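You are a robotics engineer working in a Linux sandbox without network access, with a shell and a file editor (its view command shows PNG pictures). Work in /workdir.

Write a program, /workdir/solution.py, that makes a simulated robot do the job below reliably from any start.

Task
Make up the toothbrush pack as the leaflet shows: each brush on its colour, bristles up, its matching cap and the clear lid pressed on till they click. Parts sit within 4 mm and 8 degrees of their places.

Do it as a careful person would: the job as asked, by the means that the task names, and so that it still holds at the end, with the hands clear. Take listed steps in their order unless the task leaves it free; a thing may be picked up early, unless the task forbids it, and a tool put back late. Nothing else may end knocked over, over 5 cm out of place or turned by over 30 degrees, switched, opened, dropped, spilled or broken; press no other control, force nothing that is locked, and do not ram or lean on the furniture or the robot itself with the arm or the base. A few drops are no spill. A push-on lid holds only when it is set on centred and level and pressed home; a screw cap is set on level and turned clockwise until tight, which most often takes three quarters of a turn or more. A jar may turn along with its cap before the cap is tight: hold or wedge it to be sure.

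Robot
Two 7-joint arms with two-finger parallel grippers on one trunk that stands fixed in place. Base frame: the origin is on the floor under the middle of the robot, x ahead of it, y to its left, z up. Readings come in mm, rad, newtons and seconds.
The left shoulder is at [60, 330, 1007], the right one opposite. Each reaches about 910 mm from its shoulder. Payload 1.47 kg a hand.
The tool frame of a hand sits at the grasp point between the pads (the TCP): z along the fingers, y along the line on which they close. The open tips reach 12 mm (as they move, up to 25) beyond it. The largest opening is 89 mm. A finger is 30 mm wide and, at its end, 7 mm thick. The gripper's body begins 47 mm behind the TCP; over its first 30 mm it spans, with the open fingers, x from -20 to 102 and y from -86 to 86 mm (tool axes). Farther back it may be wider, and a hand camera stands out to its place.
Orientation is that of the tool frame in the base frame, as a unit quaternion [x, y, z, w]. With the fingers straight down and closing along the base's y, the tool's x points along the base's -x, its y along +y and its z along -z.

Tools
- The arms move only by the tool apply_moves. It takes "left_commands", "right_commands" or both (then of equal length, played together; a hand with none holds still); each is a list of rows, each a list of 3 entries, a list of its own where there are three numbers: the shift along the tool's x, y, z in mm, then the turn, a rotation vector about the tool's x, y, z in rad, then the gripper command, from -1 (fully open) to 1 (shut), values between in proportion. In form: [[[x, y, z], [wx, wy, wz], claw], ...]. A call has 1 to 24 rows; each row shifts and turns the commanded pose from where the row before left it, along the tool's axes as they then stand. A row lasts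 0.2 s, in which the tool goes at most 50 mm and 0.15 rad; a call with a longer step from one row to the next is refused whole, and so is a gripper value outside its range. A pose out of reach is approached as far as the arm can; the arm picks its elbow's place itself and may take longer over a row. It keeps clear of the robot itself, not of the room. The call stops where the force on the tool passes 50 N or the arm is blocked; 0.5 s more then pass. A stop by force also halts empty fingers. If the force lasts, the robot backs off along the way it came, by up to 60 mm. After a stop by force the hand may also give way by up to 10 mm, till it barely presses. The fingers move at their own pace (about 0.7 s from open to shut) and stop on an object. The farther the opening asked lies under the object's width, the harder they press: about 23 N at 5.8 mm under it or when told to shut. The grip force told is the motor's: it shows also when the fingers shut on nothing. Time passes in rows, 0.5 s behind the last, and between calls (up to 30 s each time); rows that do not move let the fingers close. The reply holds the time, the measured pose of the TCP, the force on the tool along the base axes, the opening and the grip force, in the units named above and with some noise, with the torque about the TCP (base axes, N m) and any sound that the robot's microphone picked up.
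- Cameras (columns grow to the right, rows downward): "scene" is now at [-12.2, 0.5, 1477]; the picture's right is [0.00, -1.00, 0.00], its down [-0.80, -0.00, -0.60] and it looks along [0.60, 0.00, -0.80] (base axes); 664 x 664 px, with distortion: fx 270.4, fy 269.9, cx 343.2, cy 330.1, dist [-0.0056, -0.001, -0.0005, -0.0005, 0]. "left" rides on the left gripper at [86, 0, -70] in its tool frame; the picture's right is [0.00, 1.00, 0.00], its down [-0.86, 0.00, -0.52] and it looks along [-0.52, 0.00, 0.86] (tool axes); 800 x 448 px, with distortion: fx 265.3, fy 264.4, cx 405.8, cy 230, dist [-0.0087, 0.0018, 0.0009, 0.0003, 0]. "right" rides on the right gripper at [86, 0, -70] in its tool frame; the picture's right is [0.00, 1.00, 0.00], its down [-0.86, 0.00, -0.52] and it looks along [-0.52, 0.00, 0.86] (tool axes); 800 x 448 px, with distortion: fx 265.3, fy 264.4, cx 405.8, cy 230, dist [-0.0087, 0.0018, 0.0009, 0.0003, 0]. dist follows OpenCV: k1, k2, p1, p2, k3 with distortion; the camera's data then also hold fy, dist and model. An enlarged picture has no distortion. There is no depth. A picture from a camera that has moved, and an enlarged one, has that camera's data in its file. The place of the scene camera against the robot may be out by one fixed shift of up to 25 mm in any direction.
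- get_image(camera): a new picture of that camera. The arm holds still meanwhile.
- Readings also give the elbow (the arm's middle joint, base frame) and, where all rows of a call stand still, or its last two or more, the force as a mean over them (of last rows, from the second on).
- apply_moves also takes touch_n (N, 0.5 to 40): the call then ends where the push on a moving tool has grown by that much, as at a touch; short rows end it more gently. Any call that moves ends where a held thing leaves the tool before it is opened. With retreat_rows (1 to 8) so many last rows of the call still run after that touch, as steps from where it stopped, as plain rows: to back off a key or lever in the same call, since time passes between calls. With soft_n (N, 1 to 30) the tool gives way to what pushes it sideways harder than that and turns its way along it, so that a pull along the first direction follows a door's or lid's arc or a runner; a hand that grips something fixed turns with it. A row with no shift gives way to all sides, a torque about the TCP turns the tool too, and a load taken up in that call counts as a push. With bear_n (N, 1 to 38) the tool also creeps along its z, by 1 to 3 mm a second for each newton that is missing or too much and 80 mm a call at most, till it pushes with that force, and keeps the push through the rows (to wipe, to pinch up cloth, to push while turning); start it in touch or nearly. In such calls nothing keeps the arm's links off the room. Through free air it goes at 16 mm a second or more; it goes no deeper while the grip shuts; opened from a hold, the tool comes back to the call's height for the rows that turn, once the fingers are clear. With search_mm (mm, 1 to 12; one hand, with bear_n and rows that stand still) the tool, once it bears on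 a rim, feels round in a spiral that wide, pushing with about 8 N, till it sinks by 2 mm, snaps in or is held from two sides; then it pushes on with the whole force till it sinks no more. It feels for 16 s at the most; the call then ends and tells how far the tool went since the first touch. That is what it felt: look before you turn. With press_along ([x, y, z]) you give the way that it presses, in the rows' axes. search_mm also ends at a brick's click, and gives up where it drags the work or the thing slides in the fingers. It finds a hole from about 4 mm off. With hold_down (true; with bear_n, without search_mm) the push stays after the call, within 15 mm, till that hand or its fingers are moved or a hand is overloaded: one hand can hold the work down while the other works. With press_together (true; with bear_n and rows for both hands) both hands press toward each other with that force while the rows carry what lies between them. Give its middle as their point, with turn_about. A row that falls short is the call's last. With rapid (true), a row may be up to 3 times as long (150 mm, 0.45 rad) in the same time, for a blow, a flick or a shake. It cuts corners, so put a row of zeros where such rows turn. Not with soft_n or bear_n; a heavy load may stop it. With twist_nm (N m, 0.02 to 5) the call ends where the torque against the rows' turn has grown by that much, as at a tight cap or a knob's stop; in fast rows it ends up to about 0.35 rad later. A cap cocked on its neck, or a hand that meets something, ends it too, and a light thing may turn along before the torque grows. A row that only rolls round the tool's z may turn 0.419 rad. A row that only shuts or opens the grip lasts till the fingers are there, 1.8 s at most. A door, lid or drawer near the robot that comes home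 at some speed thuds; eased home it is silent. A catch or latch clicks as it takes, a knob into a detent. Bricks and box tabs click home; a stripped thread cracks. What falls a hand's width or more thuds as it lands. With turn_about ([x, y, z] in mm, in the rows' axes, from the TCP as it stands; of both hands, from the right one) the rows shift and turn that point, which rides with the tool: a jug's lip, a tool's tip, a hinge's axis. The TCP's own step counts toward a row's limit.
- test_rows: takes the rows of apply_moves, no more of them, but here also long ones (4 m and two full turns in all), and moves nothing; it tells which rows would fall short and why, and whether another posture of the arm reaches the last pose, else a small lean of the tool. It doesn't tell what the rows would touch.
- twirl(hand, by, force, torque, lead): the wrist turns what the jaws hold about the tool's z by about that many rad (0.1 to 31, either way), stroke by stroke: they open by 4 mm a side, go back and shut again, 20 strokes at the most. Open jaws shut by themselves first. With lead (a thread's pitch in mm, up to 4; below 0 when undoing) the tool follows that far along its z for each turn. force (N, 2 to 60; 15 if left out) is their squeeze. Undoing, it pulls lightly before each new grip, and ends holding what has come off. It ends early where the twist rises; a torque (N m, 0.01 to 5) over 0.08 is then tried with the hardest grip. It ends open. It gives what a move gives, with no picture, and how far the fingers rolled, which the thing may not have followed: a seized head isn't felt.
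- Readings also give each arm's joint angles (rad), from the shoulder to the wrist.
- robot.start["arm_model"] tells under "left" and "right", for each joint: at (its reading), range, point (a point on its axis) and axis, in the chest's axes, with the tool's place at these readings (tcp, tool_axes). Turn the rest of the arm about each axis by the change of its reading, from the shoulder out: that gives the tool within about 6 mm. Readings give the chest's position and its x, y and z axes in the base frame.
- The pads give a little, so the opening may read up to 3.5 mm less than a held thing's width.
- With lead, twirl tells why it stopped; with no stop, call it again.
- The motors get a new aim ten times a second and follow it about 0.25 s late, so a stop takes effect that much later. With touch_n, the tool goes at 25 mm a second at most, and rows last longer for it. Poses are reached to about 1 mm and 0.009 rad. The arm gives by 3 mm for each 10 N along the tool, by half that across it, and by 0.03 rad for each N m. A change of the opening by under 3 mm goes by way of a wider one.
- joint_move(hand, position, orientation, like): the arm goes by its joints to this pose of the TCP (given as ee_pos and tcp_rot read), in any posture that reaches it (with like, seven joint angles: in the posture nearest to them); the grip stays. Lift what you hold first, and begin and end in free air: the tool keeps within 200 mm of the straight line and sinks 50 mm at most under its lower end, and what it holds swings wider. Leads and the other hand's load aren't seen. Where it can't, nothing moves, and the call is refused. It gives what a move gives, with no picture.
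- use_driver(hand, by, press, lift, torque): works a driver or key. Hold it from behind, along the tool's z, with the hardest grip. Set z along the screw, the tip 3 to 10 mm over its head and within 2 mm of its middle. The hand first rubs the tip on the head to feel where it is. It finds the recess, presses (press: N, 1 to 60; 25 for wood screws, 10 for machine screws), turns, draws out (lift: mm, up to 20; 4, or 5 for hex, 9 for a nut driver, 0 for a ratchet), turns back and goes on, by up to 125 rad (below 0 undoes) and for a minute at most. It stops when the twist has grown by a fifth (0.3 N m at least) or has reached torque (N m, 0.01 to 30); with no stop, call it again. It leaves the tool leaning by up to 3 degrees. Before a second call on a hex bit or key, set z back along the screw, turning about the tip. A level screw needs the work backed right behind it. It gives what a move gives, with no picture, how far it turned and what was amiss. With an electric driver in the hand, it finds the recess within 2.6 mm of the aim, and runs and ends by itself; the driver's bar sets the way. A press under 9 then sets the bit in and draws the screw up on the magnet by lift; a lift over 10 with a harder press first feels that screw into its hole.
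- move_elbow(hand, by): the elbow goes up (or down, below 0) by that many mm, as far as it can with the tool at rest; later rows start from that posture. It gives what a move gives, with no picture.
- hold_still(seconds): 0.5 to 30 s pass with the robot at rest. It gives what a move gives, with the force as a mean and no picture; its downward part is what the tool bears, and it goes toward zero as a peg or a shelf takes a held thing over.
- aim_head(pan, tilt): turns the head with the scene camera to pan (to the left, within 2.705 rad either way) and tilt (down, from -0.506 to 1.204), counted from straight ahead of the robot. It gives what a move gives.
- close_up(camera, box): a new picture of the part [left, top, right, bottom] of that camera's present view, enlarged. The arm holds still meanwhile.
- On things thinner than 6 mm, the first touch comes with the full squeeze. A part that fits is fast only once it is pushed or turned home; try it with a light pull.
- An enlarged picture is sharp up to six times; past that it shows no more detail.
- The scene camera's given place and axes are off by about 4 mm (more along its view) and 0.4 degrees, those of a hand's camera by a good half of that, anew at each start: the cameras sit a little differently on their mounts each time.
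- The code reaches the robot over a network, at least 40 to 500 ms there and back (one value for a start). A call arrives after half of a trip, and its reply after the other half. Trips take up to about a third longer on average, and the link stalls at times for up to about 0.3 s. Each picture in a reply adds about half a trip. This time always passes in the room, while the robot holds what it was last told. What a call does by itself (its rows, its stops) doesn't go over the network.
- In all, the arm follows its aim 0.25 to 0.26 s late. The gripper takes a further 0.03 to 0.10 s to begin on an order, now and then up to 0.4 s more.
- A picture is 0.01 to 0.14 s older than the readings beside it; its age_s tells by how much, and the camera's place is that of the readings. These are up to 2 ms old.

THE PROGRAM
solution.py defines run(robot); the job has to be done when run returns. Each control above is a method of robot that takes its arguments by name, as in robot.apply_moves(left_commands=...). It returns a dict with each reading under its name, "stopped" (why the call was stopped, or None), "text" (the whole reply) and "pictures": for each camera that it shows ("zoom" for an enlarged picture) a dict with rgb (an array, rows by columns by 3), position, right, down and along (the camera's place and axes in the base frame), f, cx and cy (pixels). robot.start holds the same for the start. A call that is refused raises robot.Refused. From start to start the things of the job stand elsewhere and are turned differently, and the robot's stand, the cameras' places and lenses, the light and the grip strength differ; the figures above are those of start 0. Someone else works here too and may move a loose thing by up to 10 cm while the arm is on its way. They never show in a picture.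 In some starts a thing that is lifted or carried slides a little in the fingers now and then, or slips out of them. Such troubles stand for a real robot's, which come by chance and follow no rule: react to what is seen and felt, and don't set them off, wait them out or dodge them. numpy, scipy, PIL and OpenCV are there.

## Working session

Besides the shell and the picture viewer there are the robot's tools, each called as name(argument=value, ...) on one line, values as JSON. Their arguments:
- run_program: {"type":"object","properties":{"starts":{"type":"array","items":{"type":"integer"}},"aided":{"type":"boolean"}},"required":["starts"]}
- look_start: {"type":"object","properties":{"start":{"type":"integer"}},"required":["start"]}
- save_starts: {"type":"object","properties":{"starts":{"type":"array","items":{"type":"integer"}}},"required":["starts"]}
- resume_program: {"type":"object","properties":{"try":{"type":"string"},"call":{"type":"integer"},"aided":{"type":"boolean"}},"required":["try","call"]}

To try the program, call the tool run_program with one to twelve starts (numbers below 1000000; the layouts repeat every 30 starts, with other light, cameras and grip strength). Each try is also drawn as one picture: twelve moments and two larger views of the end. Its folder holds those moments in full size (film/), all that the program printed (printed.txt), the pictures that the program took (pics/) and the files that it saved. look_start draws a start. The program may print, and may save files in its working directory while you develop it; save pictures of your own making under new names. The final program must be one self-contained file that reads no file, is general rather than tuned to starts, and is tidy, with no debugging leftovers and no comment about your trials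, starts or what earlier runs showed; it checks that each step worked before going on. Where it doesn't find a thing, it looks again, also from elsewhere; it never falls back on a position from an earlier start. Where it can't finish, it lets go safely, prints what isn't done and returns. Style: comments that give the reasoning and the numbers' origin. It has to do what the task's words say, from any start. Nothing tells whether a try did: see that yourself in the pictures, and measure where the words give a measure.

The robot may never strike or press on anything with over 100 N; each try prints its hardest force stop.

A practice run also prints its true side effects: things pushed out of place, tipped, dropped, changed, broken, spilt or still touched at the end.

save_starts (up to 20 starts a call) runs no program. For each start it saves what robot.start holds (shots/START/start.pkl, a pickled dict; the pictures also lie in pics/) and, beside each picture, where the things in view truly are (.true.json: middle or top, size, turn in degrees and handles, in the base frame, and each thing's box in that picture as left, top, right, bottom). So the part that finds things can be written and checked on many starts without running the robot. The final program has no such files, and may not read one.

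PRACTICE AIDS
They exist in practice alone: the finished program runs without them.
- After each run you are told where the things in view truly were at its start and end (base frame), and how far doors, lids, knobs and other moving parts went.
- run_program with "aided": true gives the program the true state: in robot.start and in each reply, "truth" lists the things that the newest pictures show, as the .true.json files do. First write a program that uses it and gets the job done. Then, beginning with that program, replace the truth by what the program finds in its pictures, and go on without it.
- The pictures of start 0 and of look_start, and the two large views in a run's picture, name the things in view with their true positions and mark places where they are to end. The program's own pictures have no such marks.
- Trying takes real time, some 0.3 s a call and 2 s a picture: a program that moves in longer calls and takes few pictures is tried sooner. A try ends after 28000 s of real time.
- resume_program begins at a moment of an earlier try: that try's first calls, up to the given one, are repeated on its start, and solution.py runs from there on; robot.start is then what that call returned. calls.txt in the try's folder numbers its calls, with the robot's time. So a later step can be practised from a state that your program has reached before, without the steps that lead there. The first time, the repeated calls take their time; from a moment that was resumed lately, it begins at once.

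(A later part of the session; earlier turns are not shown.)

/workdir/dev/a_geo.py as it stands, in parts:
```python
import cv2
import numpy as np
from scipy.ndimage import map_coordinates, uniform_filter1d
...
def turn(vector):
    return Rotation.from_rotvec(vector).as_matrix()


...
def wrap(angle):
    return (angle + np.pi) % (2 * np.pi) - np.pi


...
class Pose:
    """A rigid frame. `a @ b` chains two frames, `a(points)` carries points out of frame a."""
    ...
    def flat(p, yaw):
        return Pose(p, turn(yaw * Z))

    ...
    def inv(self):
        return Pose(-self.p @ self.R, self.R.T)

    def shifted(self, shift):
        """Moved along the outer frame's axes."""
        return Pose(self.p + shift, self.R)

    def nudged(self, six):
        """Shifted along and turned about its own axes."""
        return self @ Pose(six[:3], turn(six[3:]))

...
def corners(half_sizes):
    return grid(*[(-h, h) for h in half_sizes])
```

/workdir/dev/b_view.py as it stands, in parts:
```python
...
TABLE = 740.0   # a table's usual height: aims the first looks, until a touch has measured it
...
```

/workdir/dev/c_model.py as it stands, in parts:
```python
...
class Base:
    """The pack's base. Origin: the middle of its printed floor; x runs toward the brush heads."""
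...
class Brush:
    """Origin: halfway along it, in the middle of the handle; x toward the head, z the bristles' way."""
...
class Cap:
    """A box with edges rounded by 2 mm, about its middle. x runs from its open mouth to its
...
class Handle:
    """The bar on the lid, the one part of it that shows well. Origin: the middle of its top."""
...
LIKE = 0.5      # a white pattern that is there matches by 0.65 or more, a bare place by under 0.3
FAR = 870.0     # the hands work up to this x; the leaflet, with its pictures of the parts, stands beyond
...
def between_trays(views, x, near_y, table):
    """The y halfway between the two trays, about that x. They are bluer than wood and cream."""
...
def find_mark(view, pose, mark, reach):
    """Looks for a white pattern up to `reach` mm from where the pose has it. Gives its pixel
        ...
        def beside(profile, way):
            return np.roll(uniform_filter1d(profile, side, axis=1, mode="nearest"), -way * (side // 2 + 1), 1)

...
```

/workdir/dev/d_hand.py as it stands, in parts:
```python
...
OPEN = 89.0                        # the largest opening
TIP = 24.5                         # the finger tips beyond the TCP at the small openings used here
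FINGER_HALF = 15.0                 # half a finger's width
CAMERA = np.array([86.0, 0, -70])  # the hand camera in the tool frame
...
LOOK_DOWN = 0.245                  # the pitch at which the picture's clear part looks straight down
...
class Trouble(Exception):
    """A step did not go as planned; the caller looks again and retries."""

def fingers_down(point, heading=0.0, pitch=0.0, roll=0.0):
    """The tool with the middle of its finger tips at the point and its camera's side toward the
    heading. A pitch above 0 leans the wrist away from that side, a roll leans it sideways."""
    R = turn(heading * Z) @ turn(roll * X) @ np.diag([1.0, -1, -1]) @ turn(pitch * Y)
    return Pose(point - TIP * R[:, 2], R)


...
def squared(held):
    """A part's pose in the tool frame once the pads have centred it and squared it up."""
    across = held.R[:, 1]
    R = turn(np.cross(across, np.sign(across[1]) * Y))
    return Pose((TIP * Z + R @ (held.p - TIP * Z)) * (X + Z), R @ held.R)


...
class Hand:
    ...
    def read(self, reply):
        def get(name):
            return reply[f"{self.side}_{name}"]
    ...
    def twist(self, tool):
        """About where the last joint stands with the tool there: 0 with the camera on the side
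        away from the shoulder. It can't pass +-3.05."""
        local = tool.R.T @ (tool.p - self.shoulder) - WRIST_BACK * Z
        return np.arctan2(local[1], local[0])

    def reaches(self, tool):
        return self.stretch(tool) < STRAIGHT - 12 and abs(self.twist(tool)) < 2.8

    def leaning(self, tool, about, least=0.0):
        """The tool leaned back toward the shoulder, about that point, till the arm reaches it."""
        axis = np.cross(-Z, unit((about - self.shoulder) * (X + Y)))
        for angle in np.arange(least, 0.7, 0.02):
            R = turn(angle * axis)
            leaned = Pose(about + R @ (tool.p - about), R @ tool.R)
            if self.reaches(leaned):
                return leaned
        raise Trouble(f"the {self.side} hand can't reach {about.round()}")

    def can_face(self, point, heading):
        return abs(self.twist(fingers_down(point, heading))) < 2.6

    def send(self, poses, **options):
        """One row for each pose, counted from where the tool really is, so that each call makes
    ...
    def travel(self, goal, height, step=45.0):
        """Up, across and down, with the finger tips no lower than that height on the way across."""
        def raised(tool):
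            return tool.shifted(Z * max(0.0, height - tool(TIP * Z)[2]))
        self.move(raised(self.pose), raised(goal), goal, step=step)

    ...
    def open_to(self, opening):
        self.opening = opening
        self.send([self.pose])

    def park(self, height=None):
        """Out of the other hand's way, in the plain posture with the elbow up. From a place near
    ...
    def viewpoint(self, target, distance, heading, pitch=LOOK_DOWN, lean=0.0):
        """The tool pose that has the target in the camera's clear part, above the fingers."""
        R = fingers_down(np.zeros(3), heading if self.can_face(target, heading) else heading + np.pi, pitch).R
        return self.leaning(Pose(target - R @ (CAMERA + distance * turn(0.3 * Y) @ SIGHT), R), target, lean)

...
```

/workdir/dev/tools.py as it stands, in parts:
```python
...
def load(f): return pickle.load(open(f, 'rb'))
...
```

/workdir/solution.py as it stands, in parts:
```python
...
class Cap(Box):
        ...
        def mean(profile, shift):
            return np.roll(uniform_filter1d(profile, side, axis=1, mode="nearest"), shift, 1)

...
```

View /workdir/m1.png

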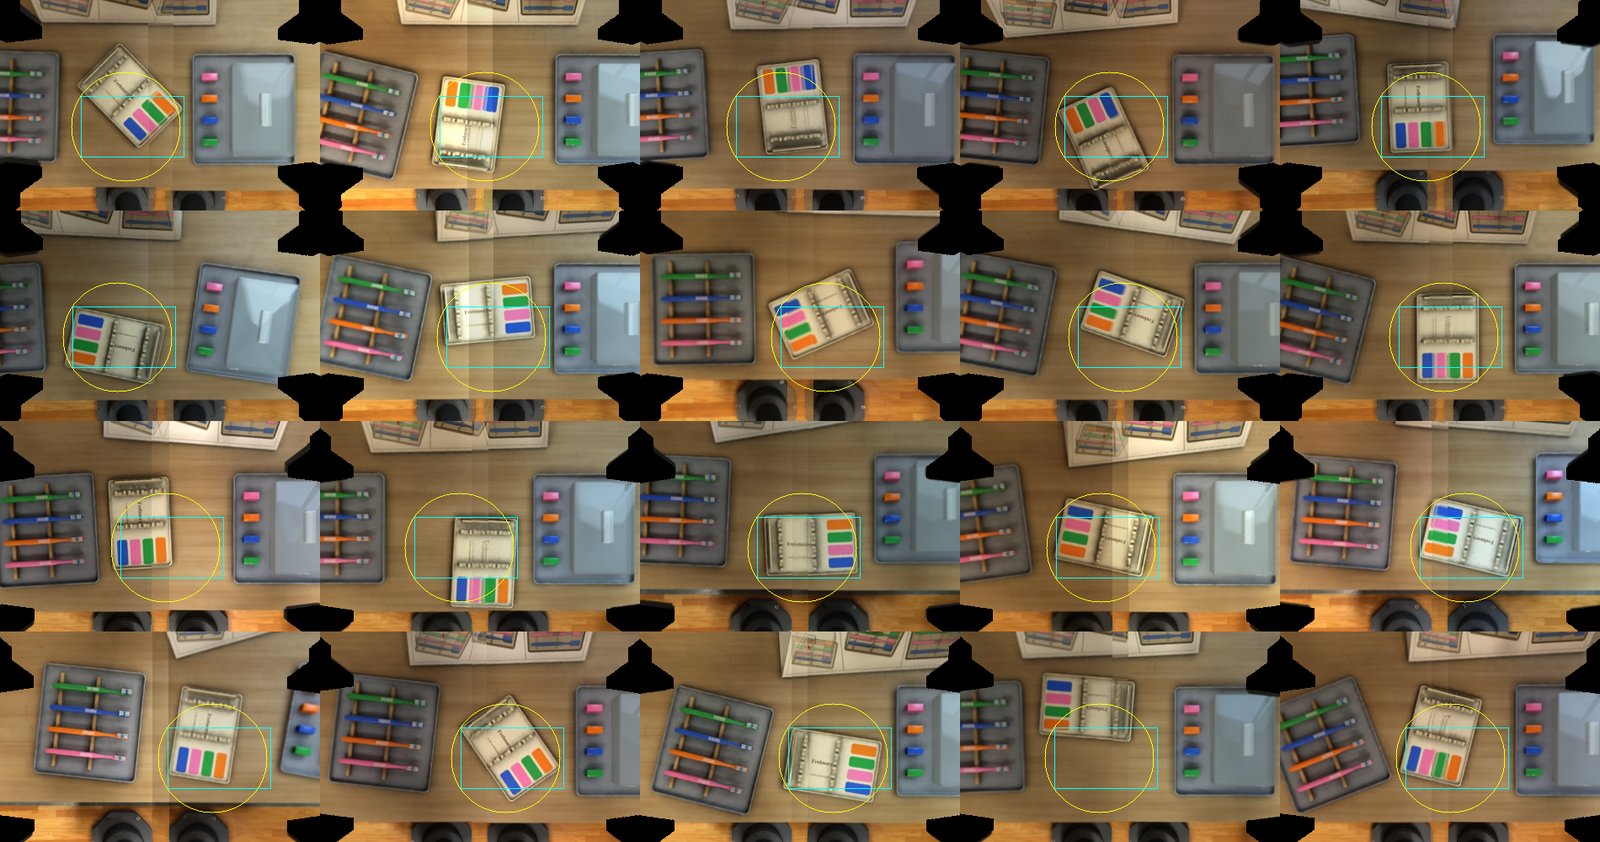

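```bash
cd /workdir && cat > dev/f_job.py <<'EOF'

# ---------------------------------------------------------------- the job

BASE, HANDLE = Base(), Handle()
WORK_X = 640.0                     # here both arms reach all of the pack with upright fingers
WORK_YAW = -np.pi / 2              # the heads point to the right, the side of the caps
# Where a hand looks for things, as (x, y toward its own side): each picture covers the table
# from 150 mm inward of that point to 400 mm outward, but for two corners behind the fingers.
LOOKOUTS = [(695, 115), (720, 340), (680, -70), (600, 200), (780, 200)]
LEVEL = [10, 10, 0.2, 0.001, 0.001, 0.1]     # spreads for a thing that lies level at a known height


class Job:
    def __init__(self, robot):
        self.left, self.right = self.hands = Hand(robot, "left"), Hand(robot, "right")
        self.table, self.felt = TABLE, False
        self.base = self.work = None   # the base's pose, and where it is worked on
        self.laid = set()              # the colours that lay right at the last look
        self.capped = set()            # the colours whose cap has clicked
        self.last = {}                 # where parts were last let go, by name
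        self.lid_home = None           # the tool's pose at the lid's first place, once it has left it
        self.lid_tries = 0
        self.closed = False

    @property
    def clear(self):
        """Finger tips at this height pass over everything: the lid's handle is 54 mm high."""
        return self.table + 75

    def use(self, hand):
        """Gets the other hand out of this one's way."""
        for other in self.hands:
            if other is not hand and not other.parked:
                other.park(self.clear)
        return hand

    # ------------------------------------------------------------ finding things

    def view_from(self, hand, tool, points=None):
        hand.travel(tool.shifted(Z * max(0.0, self.clear - tool(TIP * Z)[2])), self.clear)
        return hand.look(points)

    def survey(self, hand, x, y):
        hand.opening = OPEN
        target = np.array([x, hand.sign * y, self.table])
        hand.overview = self.view_from(hand, hand.viewpoint(target, 340, -hand.sign * np.pi / 2))

    def guesses(self, hand, shape):
        """Rough poses, the likeliest first; it looks anew, and from elsewhere, as they run out."""
        if shape.name in self.last:
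            yield self.last.pop(shape.name)
        doubtful = []
        for lookout in [None] + LOOKOUTS:
            if lookout:
                self.survey(hand, *lookout)
            for pose, score in spot(shape, [hand.overview], self.table):
                if score > 0.75:
                    yield pose
                elif lookout:
                    doubtful.append((score, pose))
        for _, pose in sorted(doubtful, key=lambda find: -find[0])[:4]:
            yield pose

    def locate(self, hand, shape, measure):
        for guess in self.guesses(hand, shape):
            try:
                pose = measure(hand, shape, guess)
            except OutOfReach:
                continue
            if pose:
                return pose
        raise Trouble(f"the {shape.name} is nowhere to be seen")

    def stereo(self, hand, shape, pose, distance, heading, pitch, spreads):
        """Measures a thing from above and then at a slant, which tells its height."""
        views = []
        for lean in (0.0, 0.5):
            views.append(self.view_from(hand, hand.viewpoint(pose.p, distance, heading, pitch, lean), pose(shape.extent)))
            pose, share = fit(shape, pose, views, spreads, 10)
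            if share < 0.3:
                return None
        return pose

    def measure_base(self, hand, shape, pose):
        """From straight above. The picture is kept: it shows the brushes too."""
        heading = pose.yaw + (np.pi if hand is self.right else 0)
        if not hand.can_face(pose.p, heading):
            heading += np.pi
        hand.opening = 40          # the fingers then hide neither the rim nor the brushes' ribs
        tool = hand.viewpoint(pose.p + 12 * turn(heading * Z)[0], 255, heading)
        self.pack_view = self.view_from(hand, tool, pose(shape.extent))
        sure = self.felt and hand.mount is not None
        start = Pose.flat([*pose.p[:2], self.table + Base.FLOOR], pose.yaw)
        pose, share = fit(shape, start, [self.pack_view], LEVEL if sure else np.add(LEVEL, [0, 0, 10, 0, 0, 0]), 12)
        return Pose.flat(pose.p, pose.yaw) if share > 0.35 else None

    def measure_brush(self, hand, shape, pose):
        hand.opening = 30
        return self.stereo(hand, shape, pose, 220, pose.yaw, LOOK_DOWN, [10, 10, 10, 0.002, 0.05, 0.1])

    def measure_cap(self, hand, shape, pose):
        hand.opening = 36
        if np.sin(pose.yaw) > 0:
            pose = pose.nudged([0, 0, 0, 0, 0, np.pi])
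        return self.stereo(hand, shape, pose, 180, pose.yaw + np.pi, 0.0, [10, 10, 5, 0.002, 0.002, 0.2])

    def measure_lid(self, hand, shape, pose):
        """From straight above, where an error in its height doesn't shift its middle."""
        hand.opening = 50
        pose = min(pose, pose.nudged([0, 0, 0, 0, 0, np.pi]),
                   key=lambda p: abs(hand.twist(fingers_down(p.p, p.yaw)) - 0.3))
        for _ in range(2):
            view = self.view_from(hand, hand.viewpoint(pose.p, 170, pose.yaw), pose(shape.extent))
            guess, (pose, share) = pose, fit(shape, pose, [view], [10, 10, 5, 0.002, 0.002, 0.2], 10)
            if share < 0.5:
                return None
            if np.linalg.norm((pose.p - guess.p)[:2]) < 6:
                break
        return pose

    # ------------------------------------------------------------ gripping and letting go

    def pick(self, hand, shape, pose, tool, opening, width):
        """Grips the part with the tool there. Gives the part's pose in the tool frame."""
        tool = hand.leaning(tool, tool(TIP * Z))
        hand.opening = opening
        hand.travel(tool.shifted(22 * Z), self.clear - 10)
        # A finger that lands on the part stops 13 mm short; less is the surface beside it.
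        if hand.touch(tool, 3, 4) > 8:
            raise Trouble(f"a finger landed on something at the {shape.name}")
        hand.open_to(0)
        if abs(hand.gap - width) > 2.6:
            raise Trouble(f"the fingers shut to {hand.gap:.1f} mm at the {shape.name}")
        hand.source, hand.width = hand.pose, hand.gap
        return squared(hand.pose.inv() @ pose)

    def let_go(self, hand):
        """Opens only so far that the fingers leave the neighbours alone, and rises."""
        hand.source = None
        hand.open_to(hand.gap + 5.5)
        hand.move(hand.pose.shifted(30 * Z), step=15)

    def put_back(self, hand):
        hand.travel(hand.source.shifted(20 * Z), hand.source(TIP * Z)[2] + 50, step=30)
        hand.touch(hand.source.shifted(-5 * Z))
        self.let_go(hand)

    # ------------------------------------------------------------ the base

    def find_base(self, hand):
        self.last[BASE.name] = self.base
        self.base = self.locate(self.use(hand), BASE, self.measure_base)

    def first_look(self):
        for hand in self.hands:
            self.survey(hand, *LOOKOUTS[0])
        views = [hand.overview for hand in self.hands]
        finds = spot(BASE, views, self.table)
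        self.use(self.left)
        self.base = finds[0][0] if finds else self.locate(self.left, BASE, self.measure_base)
        self.work = Pose.flat([WORK_X, between_trays(views, WORK_X, self.base.p[1], self.table), 0], WORK_YAW)

    def at_work_place(self):
        """The trays leave 50 mm at each end, and a cap needs 35 mm before the heads."""
        off = self.work.inv() @ self.base
        return -25 < off.p[0] < 12 and abs(off.p[1]) < 20 and abs(off.yaw) < 0.12

    def slide_base(self):
        """Pinches the rim and slides the base to the middle of the free table, then turns it there."""
        start = self.base
        shift, swing = (self.work.p - start.p) * (X + Y), wrap(self.work.yaw - start.yaw)
        track = [start.shifted(t * shift) for t in np.linspace(0, 1, 2 + int(np.linalg.norm(shift) / 5))]
        track += [Pose.flat(track[-1].p, start.yaw + t * swing) for t in np.linspace(0, 1, 2 + int(abs(swing) / 0.05))[1:]]
        plans = []
        # Beside a brush's handle there is no room for a finger, beside its neck there is.
        places = Base.BARE_X[1:] if self.laid else Base.BARE_X
        for hand, x, side, heading, pitch in product(self.hands, places, (-1, 1), (0, np.pi), (0, 0.15, -0.15)):
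            pinch = fingers_down(np.array([x, side * (Base.HALF[1] - 1.5), FINGER_HALF * abs(pitch)]), heading, pitch)
            tools = list(takewhile(lambda tool: hand.reaches(tool) and tool(CAMERA + 30 * X)[0] < FAR,
                                   (pose @ pinch for pose in track)))
            if tools:
                plans.append(((len(tools), -abs(pitch), -max(map(hand.stretch, tools))), hand, tools))
        if not plans:
            raise Trouble("no hand reaches the base's rim")
        _, hand, tools = max(plans, key=lambda plan: plan[0])
        self.use(hand).opening = 11 if self.laid else 24
        hand.travel(tools[0].shifted(25 * Z), self.clear)
        short = hand.touch(tools[0].shifted(-8 * Z), 2, 3)
        if short > 16:
            raise Trouble("a finger landed on something at the base's rim")
        lift = (short - 8 + 0.8) * Z        # the inner finger has felt the floor
        hand.move(tools[0].shifted(lift))
        hand.open_to(0)
        why = hand.send([tool.shifted(lift) for tool in tools], touch_n=15)
        self.base = hand.pose @ tools[0].inv() @ start
        hand.open_to(11)
        hand.move(hand.pose.shifted(40 * Z), step=15)
        if why:
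            raise Trouble(f"the base got stuck: {why}")

    def feel_floor(self):
        hand = self.use(self.left)
        tool = fingers_down(self.base([Base.BARE_X[0], 0, 0]), self.base.yaw)
        hand.opening = 0
        hand.travel(tool.shifted(12 * Z), self.clear)
        if not 1 < hand.touch(tool.shifted(-12 * Z), 1.5, 1.5) < 23:
            raise Trouble("the base's floor was not felt where it was seen")
        self.table, self.felt = hand.tips[2] - Base.FLOOR, True

    def calibrate_camera(self, hand):
        """The parts fit to about 1 mm, and the camera's place is told to 2 or 3."""
        base = Pose.flat([*self.base.p[:2], self.table + Base.FLOOR], self.base.yaw)
        patches = base(corners((45, 76, 0)) + Base.PATCH_X * X)
        self.use(hand).opening = OPEN
        views = [self.view_from(hand, hand.viewpoint(patches.mean(0), distance, hand.sign * (swing - np.pi / 2), pitch), patches)
                 for distance, swing, pitch in ((300, 0, 0.3), (220, -1.2, -0.1), (220, 1.3, 0.1), (175, 0, 0.3))]
        mount, base, misses = calibrate(BASE, base, views)
        if max(misses) > 0.4:
            raise Trouble("the pictures of the base don't agree with each other")
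        hand.mount, self.base = mount, Pose.flat(base.p, base.yaw)

    # ------------------------------------------------------------ the brushes

    def seat(self, colour):
        """A brush's place: 1.5 mm back from the middle, where its tail is 1 mm off the end wall."""
        return self.base @ Pose([-1.5, Base.LANES[colour], Base.SEAT + Brush.HALF[2]])

    def inspect(self, hand):
        """Measures the base and sees which brushes lie right and which still show their bristles."""
        self.find_base(hand)
        self.laid = set()
        for colour in Base.LANES:
            brush, seat = Brush(colour), self.seat(colour)
            if colour in self.capped:      # the cap's weight tips it over the front clip by 6 degrees
                seat = seat.nudged([0, 0, 0.7, 0, 0.1, 0])
            pose, share = fit(brush, seat, [self.pack_view], [4, 3, 0.3, 0.002, 0.02, 0.04], 6)
            ribs, tufts = (find_mark(self.pack_view, pose, mark, 2)[1] > LIKE for mark in Brush.marks)
            off = seat.inv() @ pose
            if ribs and tufts:
                self.capped.discard(colour)
            # Its clips leave it 1 mm to each side; the task allows 4 mm along.
            if ribs and abs(off.p[0]) < 2.3 and abs(off.p[1]) < 1.8 and abs(off.yaw) < 0.035:
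                self.laid.add(colour)
            elif share > 0.2:
                self.last[brush.name] = pose

    def lay_brush(self, colour):
        hand, brush = self.use(self.left), Brush(colour)
        pose = self.locate(hand, brush, self.measure_brush)
        # Between the two rows of clips, and deep enough to keep it should it slide.
        tips = pose([-22, 0, -8.5])
        tips[2] = max(tips[2], self.table + 2.5)
        crowded = (abs(self.base.inv()(tips)) < Base.HALF + 20)[:2].all()
        held = self.pick(hand, brush, pose, fingers_down(tips, pose.yaw, 0.1), 20 if crowded else 30, 2 * Brush.HALF[1])
        # It is carried low, 10 mm over the other brushes' bristles, so that a slip does no harm.
        hand.travel(self.seat(colour).shifted(16 * Z) @ held.inv(), self.table + 41, step=30)
        view = hand.look(self.base(BASE.extent))
        self.track_base(view)
        seen, share = fit(brush, hand.pose @ held, [view], [5, 0.3, 5, 0.002, 0.1, 0.005], 10)
        if share < 0.3:
            raise Trouble(f"the {brush.name} is not seen between the fingers")
        shift, angle = (hand.pose @ held).distance(seen)
        if shift > 1.2 or angle > 0.025:
            held = squared(hand.pose.inv() @ seen)
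        tool = self.seat(colour) @ held.inv()
        hand.move(tool.shifted(14 * Z), step=15)
        hand.move(tool.shifted(9 * Z), step=5)
        # On top of the clips it would stop 7 mm high.
        if hand.touch(tool.shifted(-4 * Z), 1.5, 2) > 4 + 4:
            raise Trouble(f"the {brush.name} did not go into its clips")
        self.let_go(hand)

    def track_base(self, view):
        pose, share = fit(BASE, self.base, [view], LEVEL, 8)
        if share < 0.3:
            raise Trouble("the base is no longer where it was")
        self.base = Pose.flat(pose.p, pose.yaw)

    # ------------------------------------------------------------ the caps

    def hold_brush(self, colour):
        """Shut fingers press the handle between its clips, which holds the base too. They lean
        away from the other hand, so that their lower corner bears 14 mm behind their middle."""
        hand, pitch = self.left, 0.3
        tips = self.seat(colour)([Base.BARE_X[0], 0, Brush.HALF[2] + FINGER_HALF * np.sin(pitch)])
        hand.opening = 0
        hand.travel(fingers_down(tips + 15 * Z, self.base.yaw + np.pi, -pitch), self.clear)
        hand.move(fingers_down(tips + 4 * Z, self.base.yaw + np.pi, -pitch), step=10)
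        hand.send([hand.pose] * 6, bear_n=10, hold_down=True, press_along=(-hand.pose.R[2]).tolist())
        if abs(hand.tips[2] - tips[2]) > 3:
            raise Trouble(f"the {colour} brush was not felt in its place")

    def fit_cap(self, colour):
        hand, cap, brush = self.use(self.right), Cap(colour), Brush(colour)
        pose = self.locate(hand, cap, self.measure_cap)
        self.hold_brush(colour)
        # Gripped high and toward the closed end, the fingers stay clear of the neighbours.
        held = self.pick(hand, cap, pose, fingers_down(pose([6, 0, -3.5]), pose.yaw + np.pi, 0.2), 36, 2 * Cap.HALF[1] + 0.5)
        # Home, its 2 mm end wall meets the head, and it is centred on head and bristles.
        home = Pose([Brush.HALF[0] + 2 - Cap.HALF[0], 0, 3.4])
        before = 2 * Cap.HALF[0] - 2       # so far out, its mouth is at the head's tip
        hand.travel(self.seat(colour) @ home.shifted([before + 12, 0, 4]) @ held.inv(), self.table + 38, step=30)
        view = hand.look(self.base(corners((60, 76, 0)) + 85 * X))
        self.track_base(view)
        head, _ = fit(brush, self.seat(colour), [view], [3, 1, 0.1, 0.002, 0.002, 0.015], 4)
        if find_mark(view, head, Brush.TUFTS, 1)[1] < LIKE:
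            raise Trouble(f"the {brush.name}'s bristles are not seen")
        view = hand.look((hand.pose @ held)(cap.extent))
        seen, share = fit(cap, hand.pose @ held, [view], [5, 0.3, 5, 0.002, 0.1, 0.005], 6)
        # The head has 1.2 mm of room in the cap each way; where it is blocked, it tries beside.
        clicks = hand.clicks
        for dy, dz in ((0, 0), (0, 1.3), (0, -1.3), (1.2, 0), (-1.2, 0)):
            def tool(out):
                return head @ home.shifted([out, dy, dz]) @ held.inv()
            hand.move(tool(before + 8), step=10)
            hand.move(tool(before + 3), step=5)
            short = hand.touch(tool(before - 8), 3, 2)
            if short < 2:
                short = hand.touch(tool(-3), 4, 3)
                if hand.clicks == clicks:
                    hand.touch(tool(-8), 6, 1.5)
            if hand.clicks > clicks:
                self.capped.add(colour)
                self.let_go(hand)
                self.left.move(self.left.pose.shifted(30 * Z), step=10)
                return
        hand.move(tool(before + 10), step=10)
        raise Trouble(f"the {cap.name} did not go on")

    # ------------------------------------------------------------ the lid

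    def fit_lid(self):
        hand = self.use(self.right)
        pose = self.locate(hand, HANDLE, self.measure_lid)
        held = self.pick(hand, HANDLE, pose, fingers_down(pose([0, 0, -13]), pose.yaw), 44, 2 * Handle.HALF[1])
        hand.source = self.lid_home = self.lid_home or hand.source
        # The lid's edge passes 15 mm over the tipped-up brush tails.
        carry = self.table + Base.FLOOR + 45 + Handle.TOP - 13
        # Nothing can be measured well through the lid, so it waits aside while the other hand looks.
        hand.travel(self.lid_home.shifted((carry - self.lid_home(TIP * Z)[2]) * Z), carry, step=25)
        hand.parked = True
        self.inspect(self.left)
        self.left.park(self.clear)
        if self.missing() != ["the lid"] or not self.at_work_place():
            self.put_back(hand)
            self.lid_home = None
            return
        # It fits inside the rim with 1 mm to spare. A new try goes a little beside the last.
        dx, dy = ((0, 0), (0, 0), (0.9, 0), (-0.9, 0), (0, 0.8), (0, -0.8))[self.lid_tries % 6]
        self.lid_tries += 1
        place = self.base @ Pose.flat([dx, dy, Handle.TOP], np.pi)
        tool = place @ held.inv()
        hand.travel(tool.shifted(42 * Z), carry, step=25)
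        hand.move(tool.shifted(34 * Z), step=5)
        if hand.touch(tool.shifted(12 * Z), 1.5, 3) < 1:
            hand.touch(tool.shifted(-3 * Z), 1.5, 1.5)
        self.last[HANDLE.name] = place
        self.let_go(hand)
        self.press_lid(place)

    def press_lid(self, place):
        """With shut fingers on the handle's top, so that it is free to settle into the rim."""
        hand, tool = self.right, fingers_down(place.p, place.yaw)
        hand.opening = 0
        hand.move(tool.shifted(22 * Z), step=15)
        hand.open_to(0)
        clicks = hand.clicks
        # At most it stands on the rim; any higher and it is on the parts, which must not be crushed.
        if 3 < hand.touch(tool.shifted(-4 * Z), 1.5, 2) < 4 + Base.RIM + 2:
            for force in (18, 28):         # it clicks at 8 to 16 N
                if hand.clicks == clicks:
                    hand.touch(tool.shifted(-35 * Z), force, 2)
        height = hand.tips[2] - place.p[2]
        hand.move(hand.pose.shifted(40 * Z), step=10)
        if hand.clicks == clicks:
            raise Trouble(f"the lid did not click; it stood {height:.1f} mm high")
        self.closed = True

    # ------------------------------------------------------------ the whole

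    def missing(self):
        return ([f"the {colour} brush" for colour in Base.LANES if colour not in self.laid]
                + [f"the {colour} cap" for colour in Base.LANES if colour not in self.capped]
                + ["the lid"] * (not self.closed))

    def advance(self):
        """Looks at the pack and does the first thing that is still to do, in the leaflet's order."""
        if self.work is None:
            return self.first_look()
        if self.lid_home:                  # the lid is about and may be in the way
            return self.fit_lid()
        self.inspect(self.right if self.left.parked and not self.right.parked else self.left)
        if not self.at_work_place():
            return self.slide_base()
        if not self.felt:
            self.feel_floor()
        for hand in self.hands[::-1]:
            if hand.mount is None:
                return self.calibrate_camera(hand)
        for colour in Base.LANES:
            if colour not in self.laid:
                return self.lay_brush(colour)
        for colour in Base.LANES:
            if colour not in self.capped:
                return self.fit_cap(colour)
        return self.fit_lid()

    def recover(self):
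        """Puts back what is still held, and takes both hands away."""
        for hand in self.hands[::-1]:
            if hand.source and hand.gap > 6:
                self.put_back(hand)
            hand.source = None
            if not hand.parked:
                hand.park(self.clear)


def run(robot):
    job = Job(robot)
    for hand in job.hands:
        hand.park()
    troubles = 0
    for _ in range(45):                    # the job takes 14 steps when all goes well
        try:
            job.advance()
        except (Trouble, robot.Refused) as trouble:
            print(f"Trouble: {trouble}")
            troubles += 1
            job.recover()
        if job.closed or troubles > MAX_TROUBLES:
            break
    job.recover()
    print("The pack is made up." if job.closed else "Not done: " + ", ".join(job.missing()))


MAX_TROUBLES = 4
EOF
python3 - <<'EOF'
s = open('/workdir/dev/a_geo.py').read()
s = s.replace('import cv2\n', 'from itertools import product, takewhile\n\nimport cv2\n', 1)
open('/workdir/dev/a_geo.py', 'w').write(s)
s = open('/workdir/dev/d_hand.py').read()
s = s.replace('''def fingers_down''', '''class OutOfReach(Trouble):
    pass


def fingers_down''', 1).replace('''raise Trouble(f"the {self.side} hand can't reach''', '''raise OutOfReach(f"the {self.side} hand can't reach''')
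open('/workdir/dev/d_hand.py', 'w').write(s)
s = open('/workdir/dev/f_job.py').read()
s = s.replace("turn(heading * Z)[0]", "turn(heading * Z) @ X")
open('/workdir/dev/f_job.py', 'w').write(s)
EOF
cat > dev/hooks.py <<'EOF'


# ======== development hooks
import pickle, time, sys
np.set_printoptions(precision=2, suppress=True, linewidth=200)
_S = dict(n=0, calls=0, job=None, truth={})
def six(p): return p.six() * [1, 1, 1, 57.3, 57.3, 57.3]
def _caller(k=2):
    f = sys._getframe(k); names = []
    while f and len(names) < 1:
        if f.f_code.co_name not in ('view_from', 'stereo', 'w', '<listcomp>', 'travel', 'move', 'touch', 'send', 'track_base'): names.append(f.f_code.co_name)
        f = f.f_back
    return names[0]
_look = Hand.look
def look(self, points=None):
    v = _look(self, points); _S['n'] += 1; v.n = _S['n']
    name = f"{_S['n']:03d}_{self.side[0]}_{_caller()}"
    pickle.dump(dict(jpg=cv2.imencode('.jpg', v.rgb[..., ::-1], [1, 97, cv2.IMWRITE_JPEG_SAMPLING_FACTOR, cv2.IMWRITE_JPEG_SAMPLING_FACTOR_444])[1], told=(v.told.p, v.told.R), cam=(v.camera.p, v.camera.R), f=v.f, c=v.centre, blocks=v.blocks, tool=(self.pose.p, self.pose.R), truth=_S.get('last'), fits=[]), open(name + '.pkl', 'wb'))
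    v.file = name + '.pkl'
    return v
Hand.look = look
_fit = fit
def fit(shape, guess, views, spreads, reach=4.0):
    p, s = _fit(shape, guess, views, spreads, reach); c = _caller()
    if c != 'calibrate':
        d = pickle.load(open(views[-1].file, 'rb')); d['fits'].append((shape.name, guess.p, guess.R, p.p, p.R, list(spreads), reach)); pickle.dump(d, open(views[-1].file, 'wb'))
        if s > 0 or c != 'inspect':
            mk = [round(float(find_mark(views[-1], p, m, 2)[1]), 2) for m in shape.marks]
            print(f'  fit {c} {shape.name} v{views[-1].n} s={s:.2f} d={six(guess.inv() @ p)} at {p.p} {np.degrees(p.yaw):.1f}', mk or '')
    return p, s
_cal = calibrate
def calibrate(*a):
    m, b, e = _cal(*a); print('  cal', m * [1, 1, 1, 57.3, 57.3, 57.3], b.p, round(np.degrees(b.yaw), 2), np.array(e)); return m, b, e
_spot = spot
def spot(shape, views, table):
    r = _spot(shape, views, table); print('  spot', shape.name, [f'v{v.n}' for v in views], [(p.p[:2].round().tolist(), round(np.degrees(p.yaw)), round(float(s), 2)) for p, s in r[:2]]); return r
_touch = Hand.touch
def touch(self, goal, force=2.0, step=2.5):
    s = _touch(self, goal, force, step); print(f'  touch {_caller()} c{_S["calls"]} short={s:.1f} err={six(goal.inv() @ self.pose)} gap={self.gap} F={_S["F"][self.side]}'); return s
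Hand.touch = touch
_move = Hand.move
def move(self, *goals, step=45.0):
    _move(self, *goals, step=step); e = six(goals[-1].inv() @ self.pose)
    if step <= 5 or np.linalg.norm(e[:3]) > 2.5: print(f'  move {_caller()} c{_S["calls"]} err={e}')
Hand.move = move
def _wrap(name):
    f = getattr(Job, name)
    def w(self, *a):
        print(f'== {name} {[x for x in a if isinstance(x, str)]} c{_S["calls"]} t={_S.get("clock")}')
        return f(self, *a)
    setattr(Job, name, w)
for _n in ('first_look', 'slide_base', 'feel_floor', 'calibrate_camera', 'lay_brush', 'fit_cap', 'fit_lid', 'press_lid', 'put_back'): _wrap(_n)
_adv = Job.advance
def advance(self):
    st = {k: v for k, v in self.__dict__.items() if k not in ('left', 'right', 'hands', 'pack_view')}
    enc = lambda v: ('P', v.p, v.R) if isinstance(v, Pose) else {k: enc(x) for k, x in v.items()} if isinstance(v, dict) else v
    pickle.dump(dict(job=enc(st), hands=[dict(mount=h.mount, parked=h.parked, opening=h.opening, skew=h.skew) for h in self.hands]), open(f'state{_S["calls"]:04d}.st', 'wb'))
    return _adv(self)
Job.advance = advance
class _Robot:
    def __init__(s, r): s.r, s.start, s.Refused = r, r.start, r.Refused
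    def __getattr__(s, name):
        def call(**k):
            _S['calls'] += 1
            rep = getattr(s.r, name)(**k)
            if 'clock' in rep: _S['clock'] = rep['clock']; _S['F'] = {h: rep[h + '_ft_force'] for h in ('left', 'right')}
            if rep.get('truth'): _S['last'] = rep['truth']
            ex = [l for l in rep['text'].split('\n') if l.startswith('heard') or 'reach' in l or 'short' in l]
            why = rep.get('stopped')
            if ex or (why and 'touch' not in why): print(f'  ! c{_S["calls"]} {name} {why} {ex}'[:330])
            return rep
        return call
_run = run
def run(robot):
    if RESUME:
        import glob
        folder, call = RESUME
        st = pickle.load(open(f'/workdir/runs/{folder}/state{call:04d}.st', 'rb'))
        s0 = pickle.load(open(f'/workdir/shots/{int(folder.split("start")[1]) % 30}/start.pkl', 'rb'))
        robot.start.update(robot.hold_still(seconds=0.5))
        for k in ('pictures', 'arm_model'): robot.start[k] = s0[k]
        dec = lambda v: Pose(v[1], v[2]) if isinstance(v, tuple) and v[:1] == ('P',) else {k: dec(x) for k, x in v.items()} if isinstance(v, dict) else v
        init = Job.__init__; _S['calls'] = call + 1
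        def again(self, r):
            init(self, r); self.__dict__.update(dec(st['job']))
            for h, d in zip(self.hands, st['hands']):
                h.__dict__.update(d)
                if not h.parked: h.park(self.clear)
            for h in self.hands: self.survey(h, *LOOKOUTS[0]); h.park(self.clear)
        Job.__init__ = again
    t0 = time.time()
    try: _run(_Robot(robot))
    finally: print('calls', _S['calls'], 'pictures', _S['n'], 'clock', _S.get('clock'), 'real', round(time.time() - t0))
EOF
cat > dev/build.sh <<'EOF'
#!/bin/bash
# build.sh [final | folder call]
cd /workdir; cat dev/a_geo.py dev/b_view.py dev/c_model.py dev/d_hand.py dev/f_job.py > solution.py
if [ "$1" != final ]; then cat dev/hooks.py >> solution.py; if [ -n "$2" ]; then echo "RESUME = ('$1', $2)"; else echo "RESUME = None"; fi >> solution.py; fi
python3 -m pyflakes solution.py 2>/dev/null | head; python3 -c "import solution" && wc -l solution.py
EOF
chmod +x dev/build.sh; dev/build.sh; python3 -c "import cv2; print(cv2.__version__, cv2.IMWRITE_JPEG_SAMPLING_FACTOR_444)"
```

```text
1214 solution.py
4.12.0 1118481
```

run_program(starts=[10,11])

```text
start 10: the program ran to its end; ended at 762 s after 370 calls; force stops 0; side effects: none; picture: runs/020_start10/film.png
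truly, at the start (base frame, mm): toothbrush pack base middle [709.0, 73.0, 750.0], turned -135.0 degrees; blue toothbrush middle [708.0, 365.0, 763.0], turned 179.0 degrees; pink toothbrush middle [608.0, 367.0, 763.0], turned 179.0 degrees; green toothbrush middle [758.0, 363.0, 763.0], turned 179.0 degrees; orange toothbrush middle [658.0, 366.0, 763.0], turned 179.0 degrees; blue brush cap middle [658.0, -117.0, 754.0], turned 180.0 degrees; pink brush cap middle [758.0, -117.0, 754.0], turned 180.0 degrees; green brush cap middle [608.0, -117.0, 754.0], turned 180.0 degrees; orange brush cap middle [708.0, -117.0, 754.0], turned 180.0 degrees; pack lid middle [683.0, -234.0, 769.0], turned 0.0 degrees; cap tray middle [683.0, -197.0, 747.0], turned -90.0 degrees
truly, at the end (base frame, mm): toothbrush pack base middle [646.0, 82.0, 750.0], turned -91.0 degrees; blue toothbrush middle [600.0, 82.0, 762.0], turned 179.0 degrees; pink toothbrush middle [631.0, 83.0, 762.0], turned 179.0 degrees; green toothbrush middle [661.0, 81.0, 762.0], turned 179.0 degrees; orange toothbrush middle [692.0, 81.0, 762.0], turned 179.0 degrees; blue brush cap middle [599.0, 4.0, 756.0], turned 179.0 degrees; pink brush cap middle [629.0, 5.0, 756.0], turned 179.0 degrees; green brush cap middle [661.0, 3.0, 756.0], turned 179.0 degrees; orange brush cap middle [691.0, 3.0, 756.0], turned 179.0 degrees; pack lid middle [646.0, 82.0, 771.0], turned 89.0 degrees; toothbrush tray middle [683.0, 364.0, 747.0], turned -91.0 degrees; cap tray middle [683.0, -197.0, 747.0], turned -90.0 degrees
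0.55 -0.11 -0.01 -0.65  0.43] at [601.04  81.83 758.25] -90.4 [0.93, 0.1]
  fit inspect pink brush v75 s=0.58 d=[ 0.47  0.08 -0.02  0.    0.93 -0.44] at [631.58  82.83 758.49] -91.2 [0.94, 0.22]
  fit inspect green brush v75 s=0.38 d=[ 1.63 -0.42 -0.06  0.   -0.48  0.23] at [662.06  81.26 758.32] -90.6 [0.92, -0.01]
  fit inspect orange brush v75 s=0.51 d=[ 1.83 -0.49 -0.07  0.01 -0.5  -0.08] at [692.98  80.64 758.29] -90.9 [0.87, -0.04]
== fit_lid [] c339 t=691.0
  spot lid ['v2'] [([682.0, -238.0], 178, 0.71), ([476.0, -113.0], -179, 0.69)]
  spot lid ['v76'] [([684.0, -237.0], 173, 0.74), ([480.0, -112.0], -179, 0.69)]
  spot lid ['v77'] [([683.0, -237.0], 0, 0.75), ([489.0, -272.0], 169, 0.69)]
  spot lid ['v78'] [([688.0, -239.0], -179, 0.92), ([483.0, 65.0], -34, 0.53)]
  fit measure_lid lid v79 s=1.00 d=[-4.68  4.49  2.24 -0.    0.   -1.07] at [ 683.45 -234.88  792.04] 0.4 
  fit measure_lid lid v80 s=1.00 d=[ 0.01  0.    0.29 -0.    0.    0.03] at [ 683.46 -234.88  792.33] 0.5 
  touch pick c353 short=0.4 err=[-0.57  0.82 -0.37 -0.    0.23 -0.  ] gap=43.7 F=[-0.6, 0.6, -0.7]
  fit measure_base base v81 s=0.71 d=[ 0.35 -0.01 -0.4  -0.01 -0.02 -0.  ] at [646.97  81.24 743.4 ] -90.8 
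  fit inspect blue brush v81 s=0.53 d=[ 2.01  0.54 -0.1  -0.   -0.56  0.55] at [601.01  81.38 758.1 ] -90.2 [0.94, 0.1]
  fit inspect pink brush v81 s=0.59 d=[ 0.37  0.12 -0.    0.    1.31 -0.39] at [631.61  82.58 758.36] -91.2 [0.92, 0.23]
  fit inspect green brush v81 s=0.38 d=[ 1.58 -0.6  -0.06 -0.   -0.47 -0.  ] at [661.86  80.96 758.18] -90.8 [0.92, -0.03]
  fit inspect orange brush v81 s=0.52 d=[ 1.74 -0.43 -0.07  0.01 -0.38 -0.02] at [693.03  80.37 758.16] -90.8 [0.87, -0.03]
  move fit_lid c361 err=[ 0.45  0.83 -1.13 -0.16  0.25 -0.39]
  ! c362 apply_moves stopped in row 10 (right hand): the force on the tool changed by as much as was asked; the commanded pose now lies on the row's line, as far along as the tool got []
  touch fit_lid c362 short=3.3 err=[-0.46 -0.75 -3.33 -0.   -0.23  0.18] gap=22.2 F=[-0.1, 0.1, -2.0]
== press_lid [] c364 t=748.0
  ! c367 apply_moves stopped in row 16 (right hand): the force on the tool changed by as much as was asked; the commanded pose now lies on the row's line, as far along as the tool got ['heard: snap']
  touch press_lid c367 short=6.0 err=[-0.23  0.74 -6.    0.16 -0.   -0.31] gap=0.0 F=[0.6, 0.1, 0.9]
  move park c369 err=[-1.18  1.81  1.5   0.16 -0.   -0.  ]
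The pack is made up.
calls 370 pictures 81 clock 761.6 real 559

start 11: the program ran to its end; ended at 574 s after 271 calls; force stops 0; side effects: none; picture: runs/020_start11/film.png
truly, at the start (base frame, mm): toothbrush pack base middle [644.0, 28.0, 750.0], turned -7.0 degrees; blue toothbrush middle [690.0, 287.0, 763.0], turned 166.0 degrees; pink toothbrush middle [593.0, 311.0, 763.0], turned 166.0 degrees; green toothbrush middle [738.0, 276.0, 763.0], turned 166.0 degrees; orange toothbrush middle [641.0, 299.0, 763.0], turned 166.0 degrees; blue brush cap middle [658.0, -217.0, 754.0], turned 180.0 degrees; pink brush cap middle [758.0, -217.0, 754.0], turned 180.0 degrees; green brush cap middle [608.0, -217.0, 754.0], turned 180.0 degrees; orange brush cap middle [708.0, -217.0, 754.0], turned 180.0 degrees; pack lid middle [683.0, -334.0, 769.0], turned 0.0 degrees; toothbrush tray middle [665.0, 292.0, 747.0], turned -104.0 degrees
truly, at the end (base frame, mm): toothbrush pack base middle [650.0, -11.0, 750.0], turned -92.0 degrees; blue toothbrush middle [604.0, -10.0, 762.0], turned 176.0 degrees; pink toothbrush middle [635.0, -10.0, 762.0], turned 176.0 degrees; green toothbrush middle [666.0, -12.0, 761.0], turned 178.0 degrees; orange toothbrush middle [697.0, -13.0, 761.0], turned 178.0 degrees; blue brush cap middle [598.0, -88.0, 756.0], turned 176.0 degrees; pink brush cap middle [629.0, -88.0, 756.0], turned 176.0 degrees; green brush cap middle [608.0, -217.0, 754.0], turned 180.0 degrees; orange brush cap middle [708.0, -217.0, 754.0], turned 180.0 degrees; pack lid middle [683.0, -334.0, 769.0], turned 0.0 degrees; toothbrush tray middle [665.0, 292.0, 747.0], turned -104.0 degrees; cap tray middle [683.0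, -297.0, 747.0], turned -90.0 degrees
]
  touch fit_cap c245 short=4.6 err=[-4.47  0.13 -1.09  0.04 -0.    0.15] gap=16.3 F=[1.0, 1.7, 0.3]
  move fit_cap c248 err=[ 2.85 -1.71  7.37  0.33 -0.08 -0.54]
  move park c249 err=[ 1.67 -1.63 -1.1   0.09  0.57  0.47]
  fit measure_base base v56 s=0.83 d=[-0.64  1.01 -0.2  -0.02 -0.    0.16] at [648.25 -10.55 743.6 ] -91.5 
  fit inspect blue brush v56 s=0.55 d=[ 1.67  0.33 -0.05 -0.01 -0.17 -2.87] at [602.09  -9.49 758.38] -94.4 [0.9, 0.15]
  fit inspect pink brush v56 s=0.51 d=[ 0.48 -0.36 -0.03 -0.    0.93  0.02] at [632.42  -9.11 758.52] -91.5 [0.93, 0.25]
  fit inspect green brush v56 s=0.40 d=[ 1.82 -0.06 -0.2  -0.    1.06  0.6 ] at [663.68 -11.27 757.71] -90.9 [0.93, 0.88]
  fit inspect orange brush v56 s=0.63 d=[ 0.7   0.12 -0.21  0.01 -0.65  0.02] at [694.88 -10.97 757.69] -91.5 [0.93, 0.83]
== lay_brush ['blue'] c253 t=539.6
  fit measure_brush blue brush v57 s=0.60 d=[ 0.37 -0.39 -6.43 -0.    5.4  -0.29] at [601.68  -9.2  751.95] -94.7 [0.87, 0.09]
  fit measure_brush blue brush v58 s=0.63 d=[-0.82  0.22  5.63  0.01 -4.54  0.22] at [601.91  -9.49 757.62] -94.5 [0.9, 0.04]
  ! c259 apply_moves stopped in row 8 (left hand): the force on the tool changed by as much as was asked; the commanded pose now lies on the row's line, as far along as the tool got []
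  touch pick c259 short=3.0 err=[ 0.68 -1.71 -3.14  0.05  0.11  0.25] gap=20.0 F=[0.4, 0.3, 0.1]
  fit lay_brush base v59 s=0.75 d=[ 0.23  1.4   0.05  0.04  0.03 -0.23] at [649.64 -10.81 743.66] -91.7 
  fit lay_brush blue brush v59 s=0.72 d=[-0.97  0.78 -1.25  0.    4.35  0.31] at [602.31  -5.76 773.35] -91.0 [0.85, 0.0]
  move lay_brush c264 err=[-0.05 -0.26  0.84 -0.27  0.32  0.27]
  ! c265 apply_moves stopped in row 4 (left hand): the force on the tool changed by as much as was asked; the commanded pose now lies on the row's line, as far along as the tool got []
  touch lay_brush c265 short=9.1 err=[ 2.65 -0.45 -8.69 -0.27  0.32  0.27] gap=11.9 F=[-1.0, -0.5, 0.3]
Trouble: the blue brush did not go into its clips
== put_back [] c265 t=560.4
  ! c267 apply_moves stopped in row 12 (left hand): the force on the tool changed by as much as was asked; the commanded pose now lies on the row's line, as far along as the tool got []
  touch put_back c267 short=4.9 err=[ 0.27 -0.19 -4.9  -0.15  0.01 -0.33] gap=11.9 F=[0.0, -0.7, 0.3]
  move park c270 err=[-1.56 -2.09  1.1   0.    0.    0.4 ]
Not done: the blue brush, the green cap, the orange cap, the lid
calls 271 pictures 59 clock 573.7 real 404
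```

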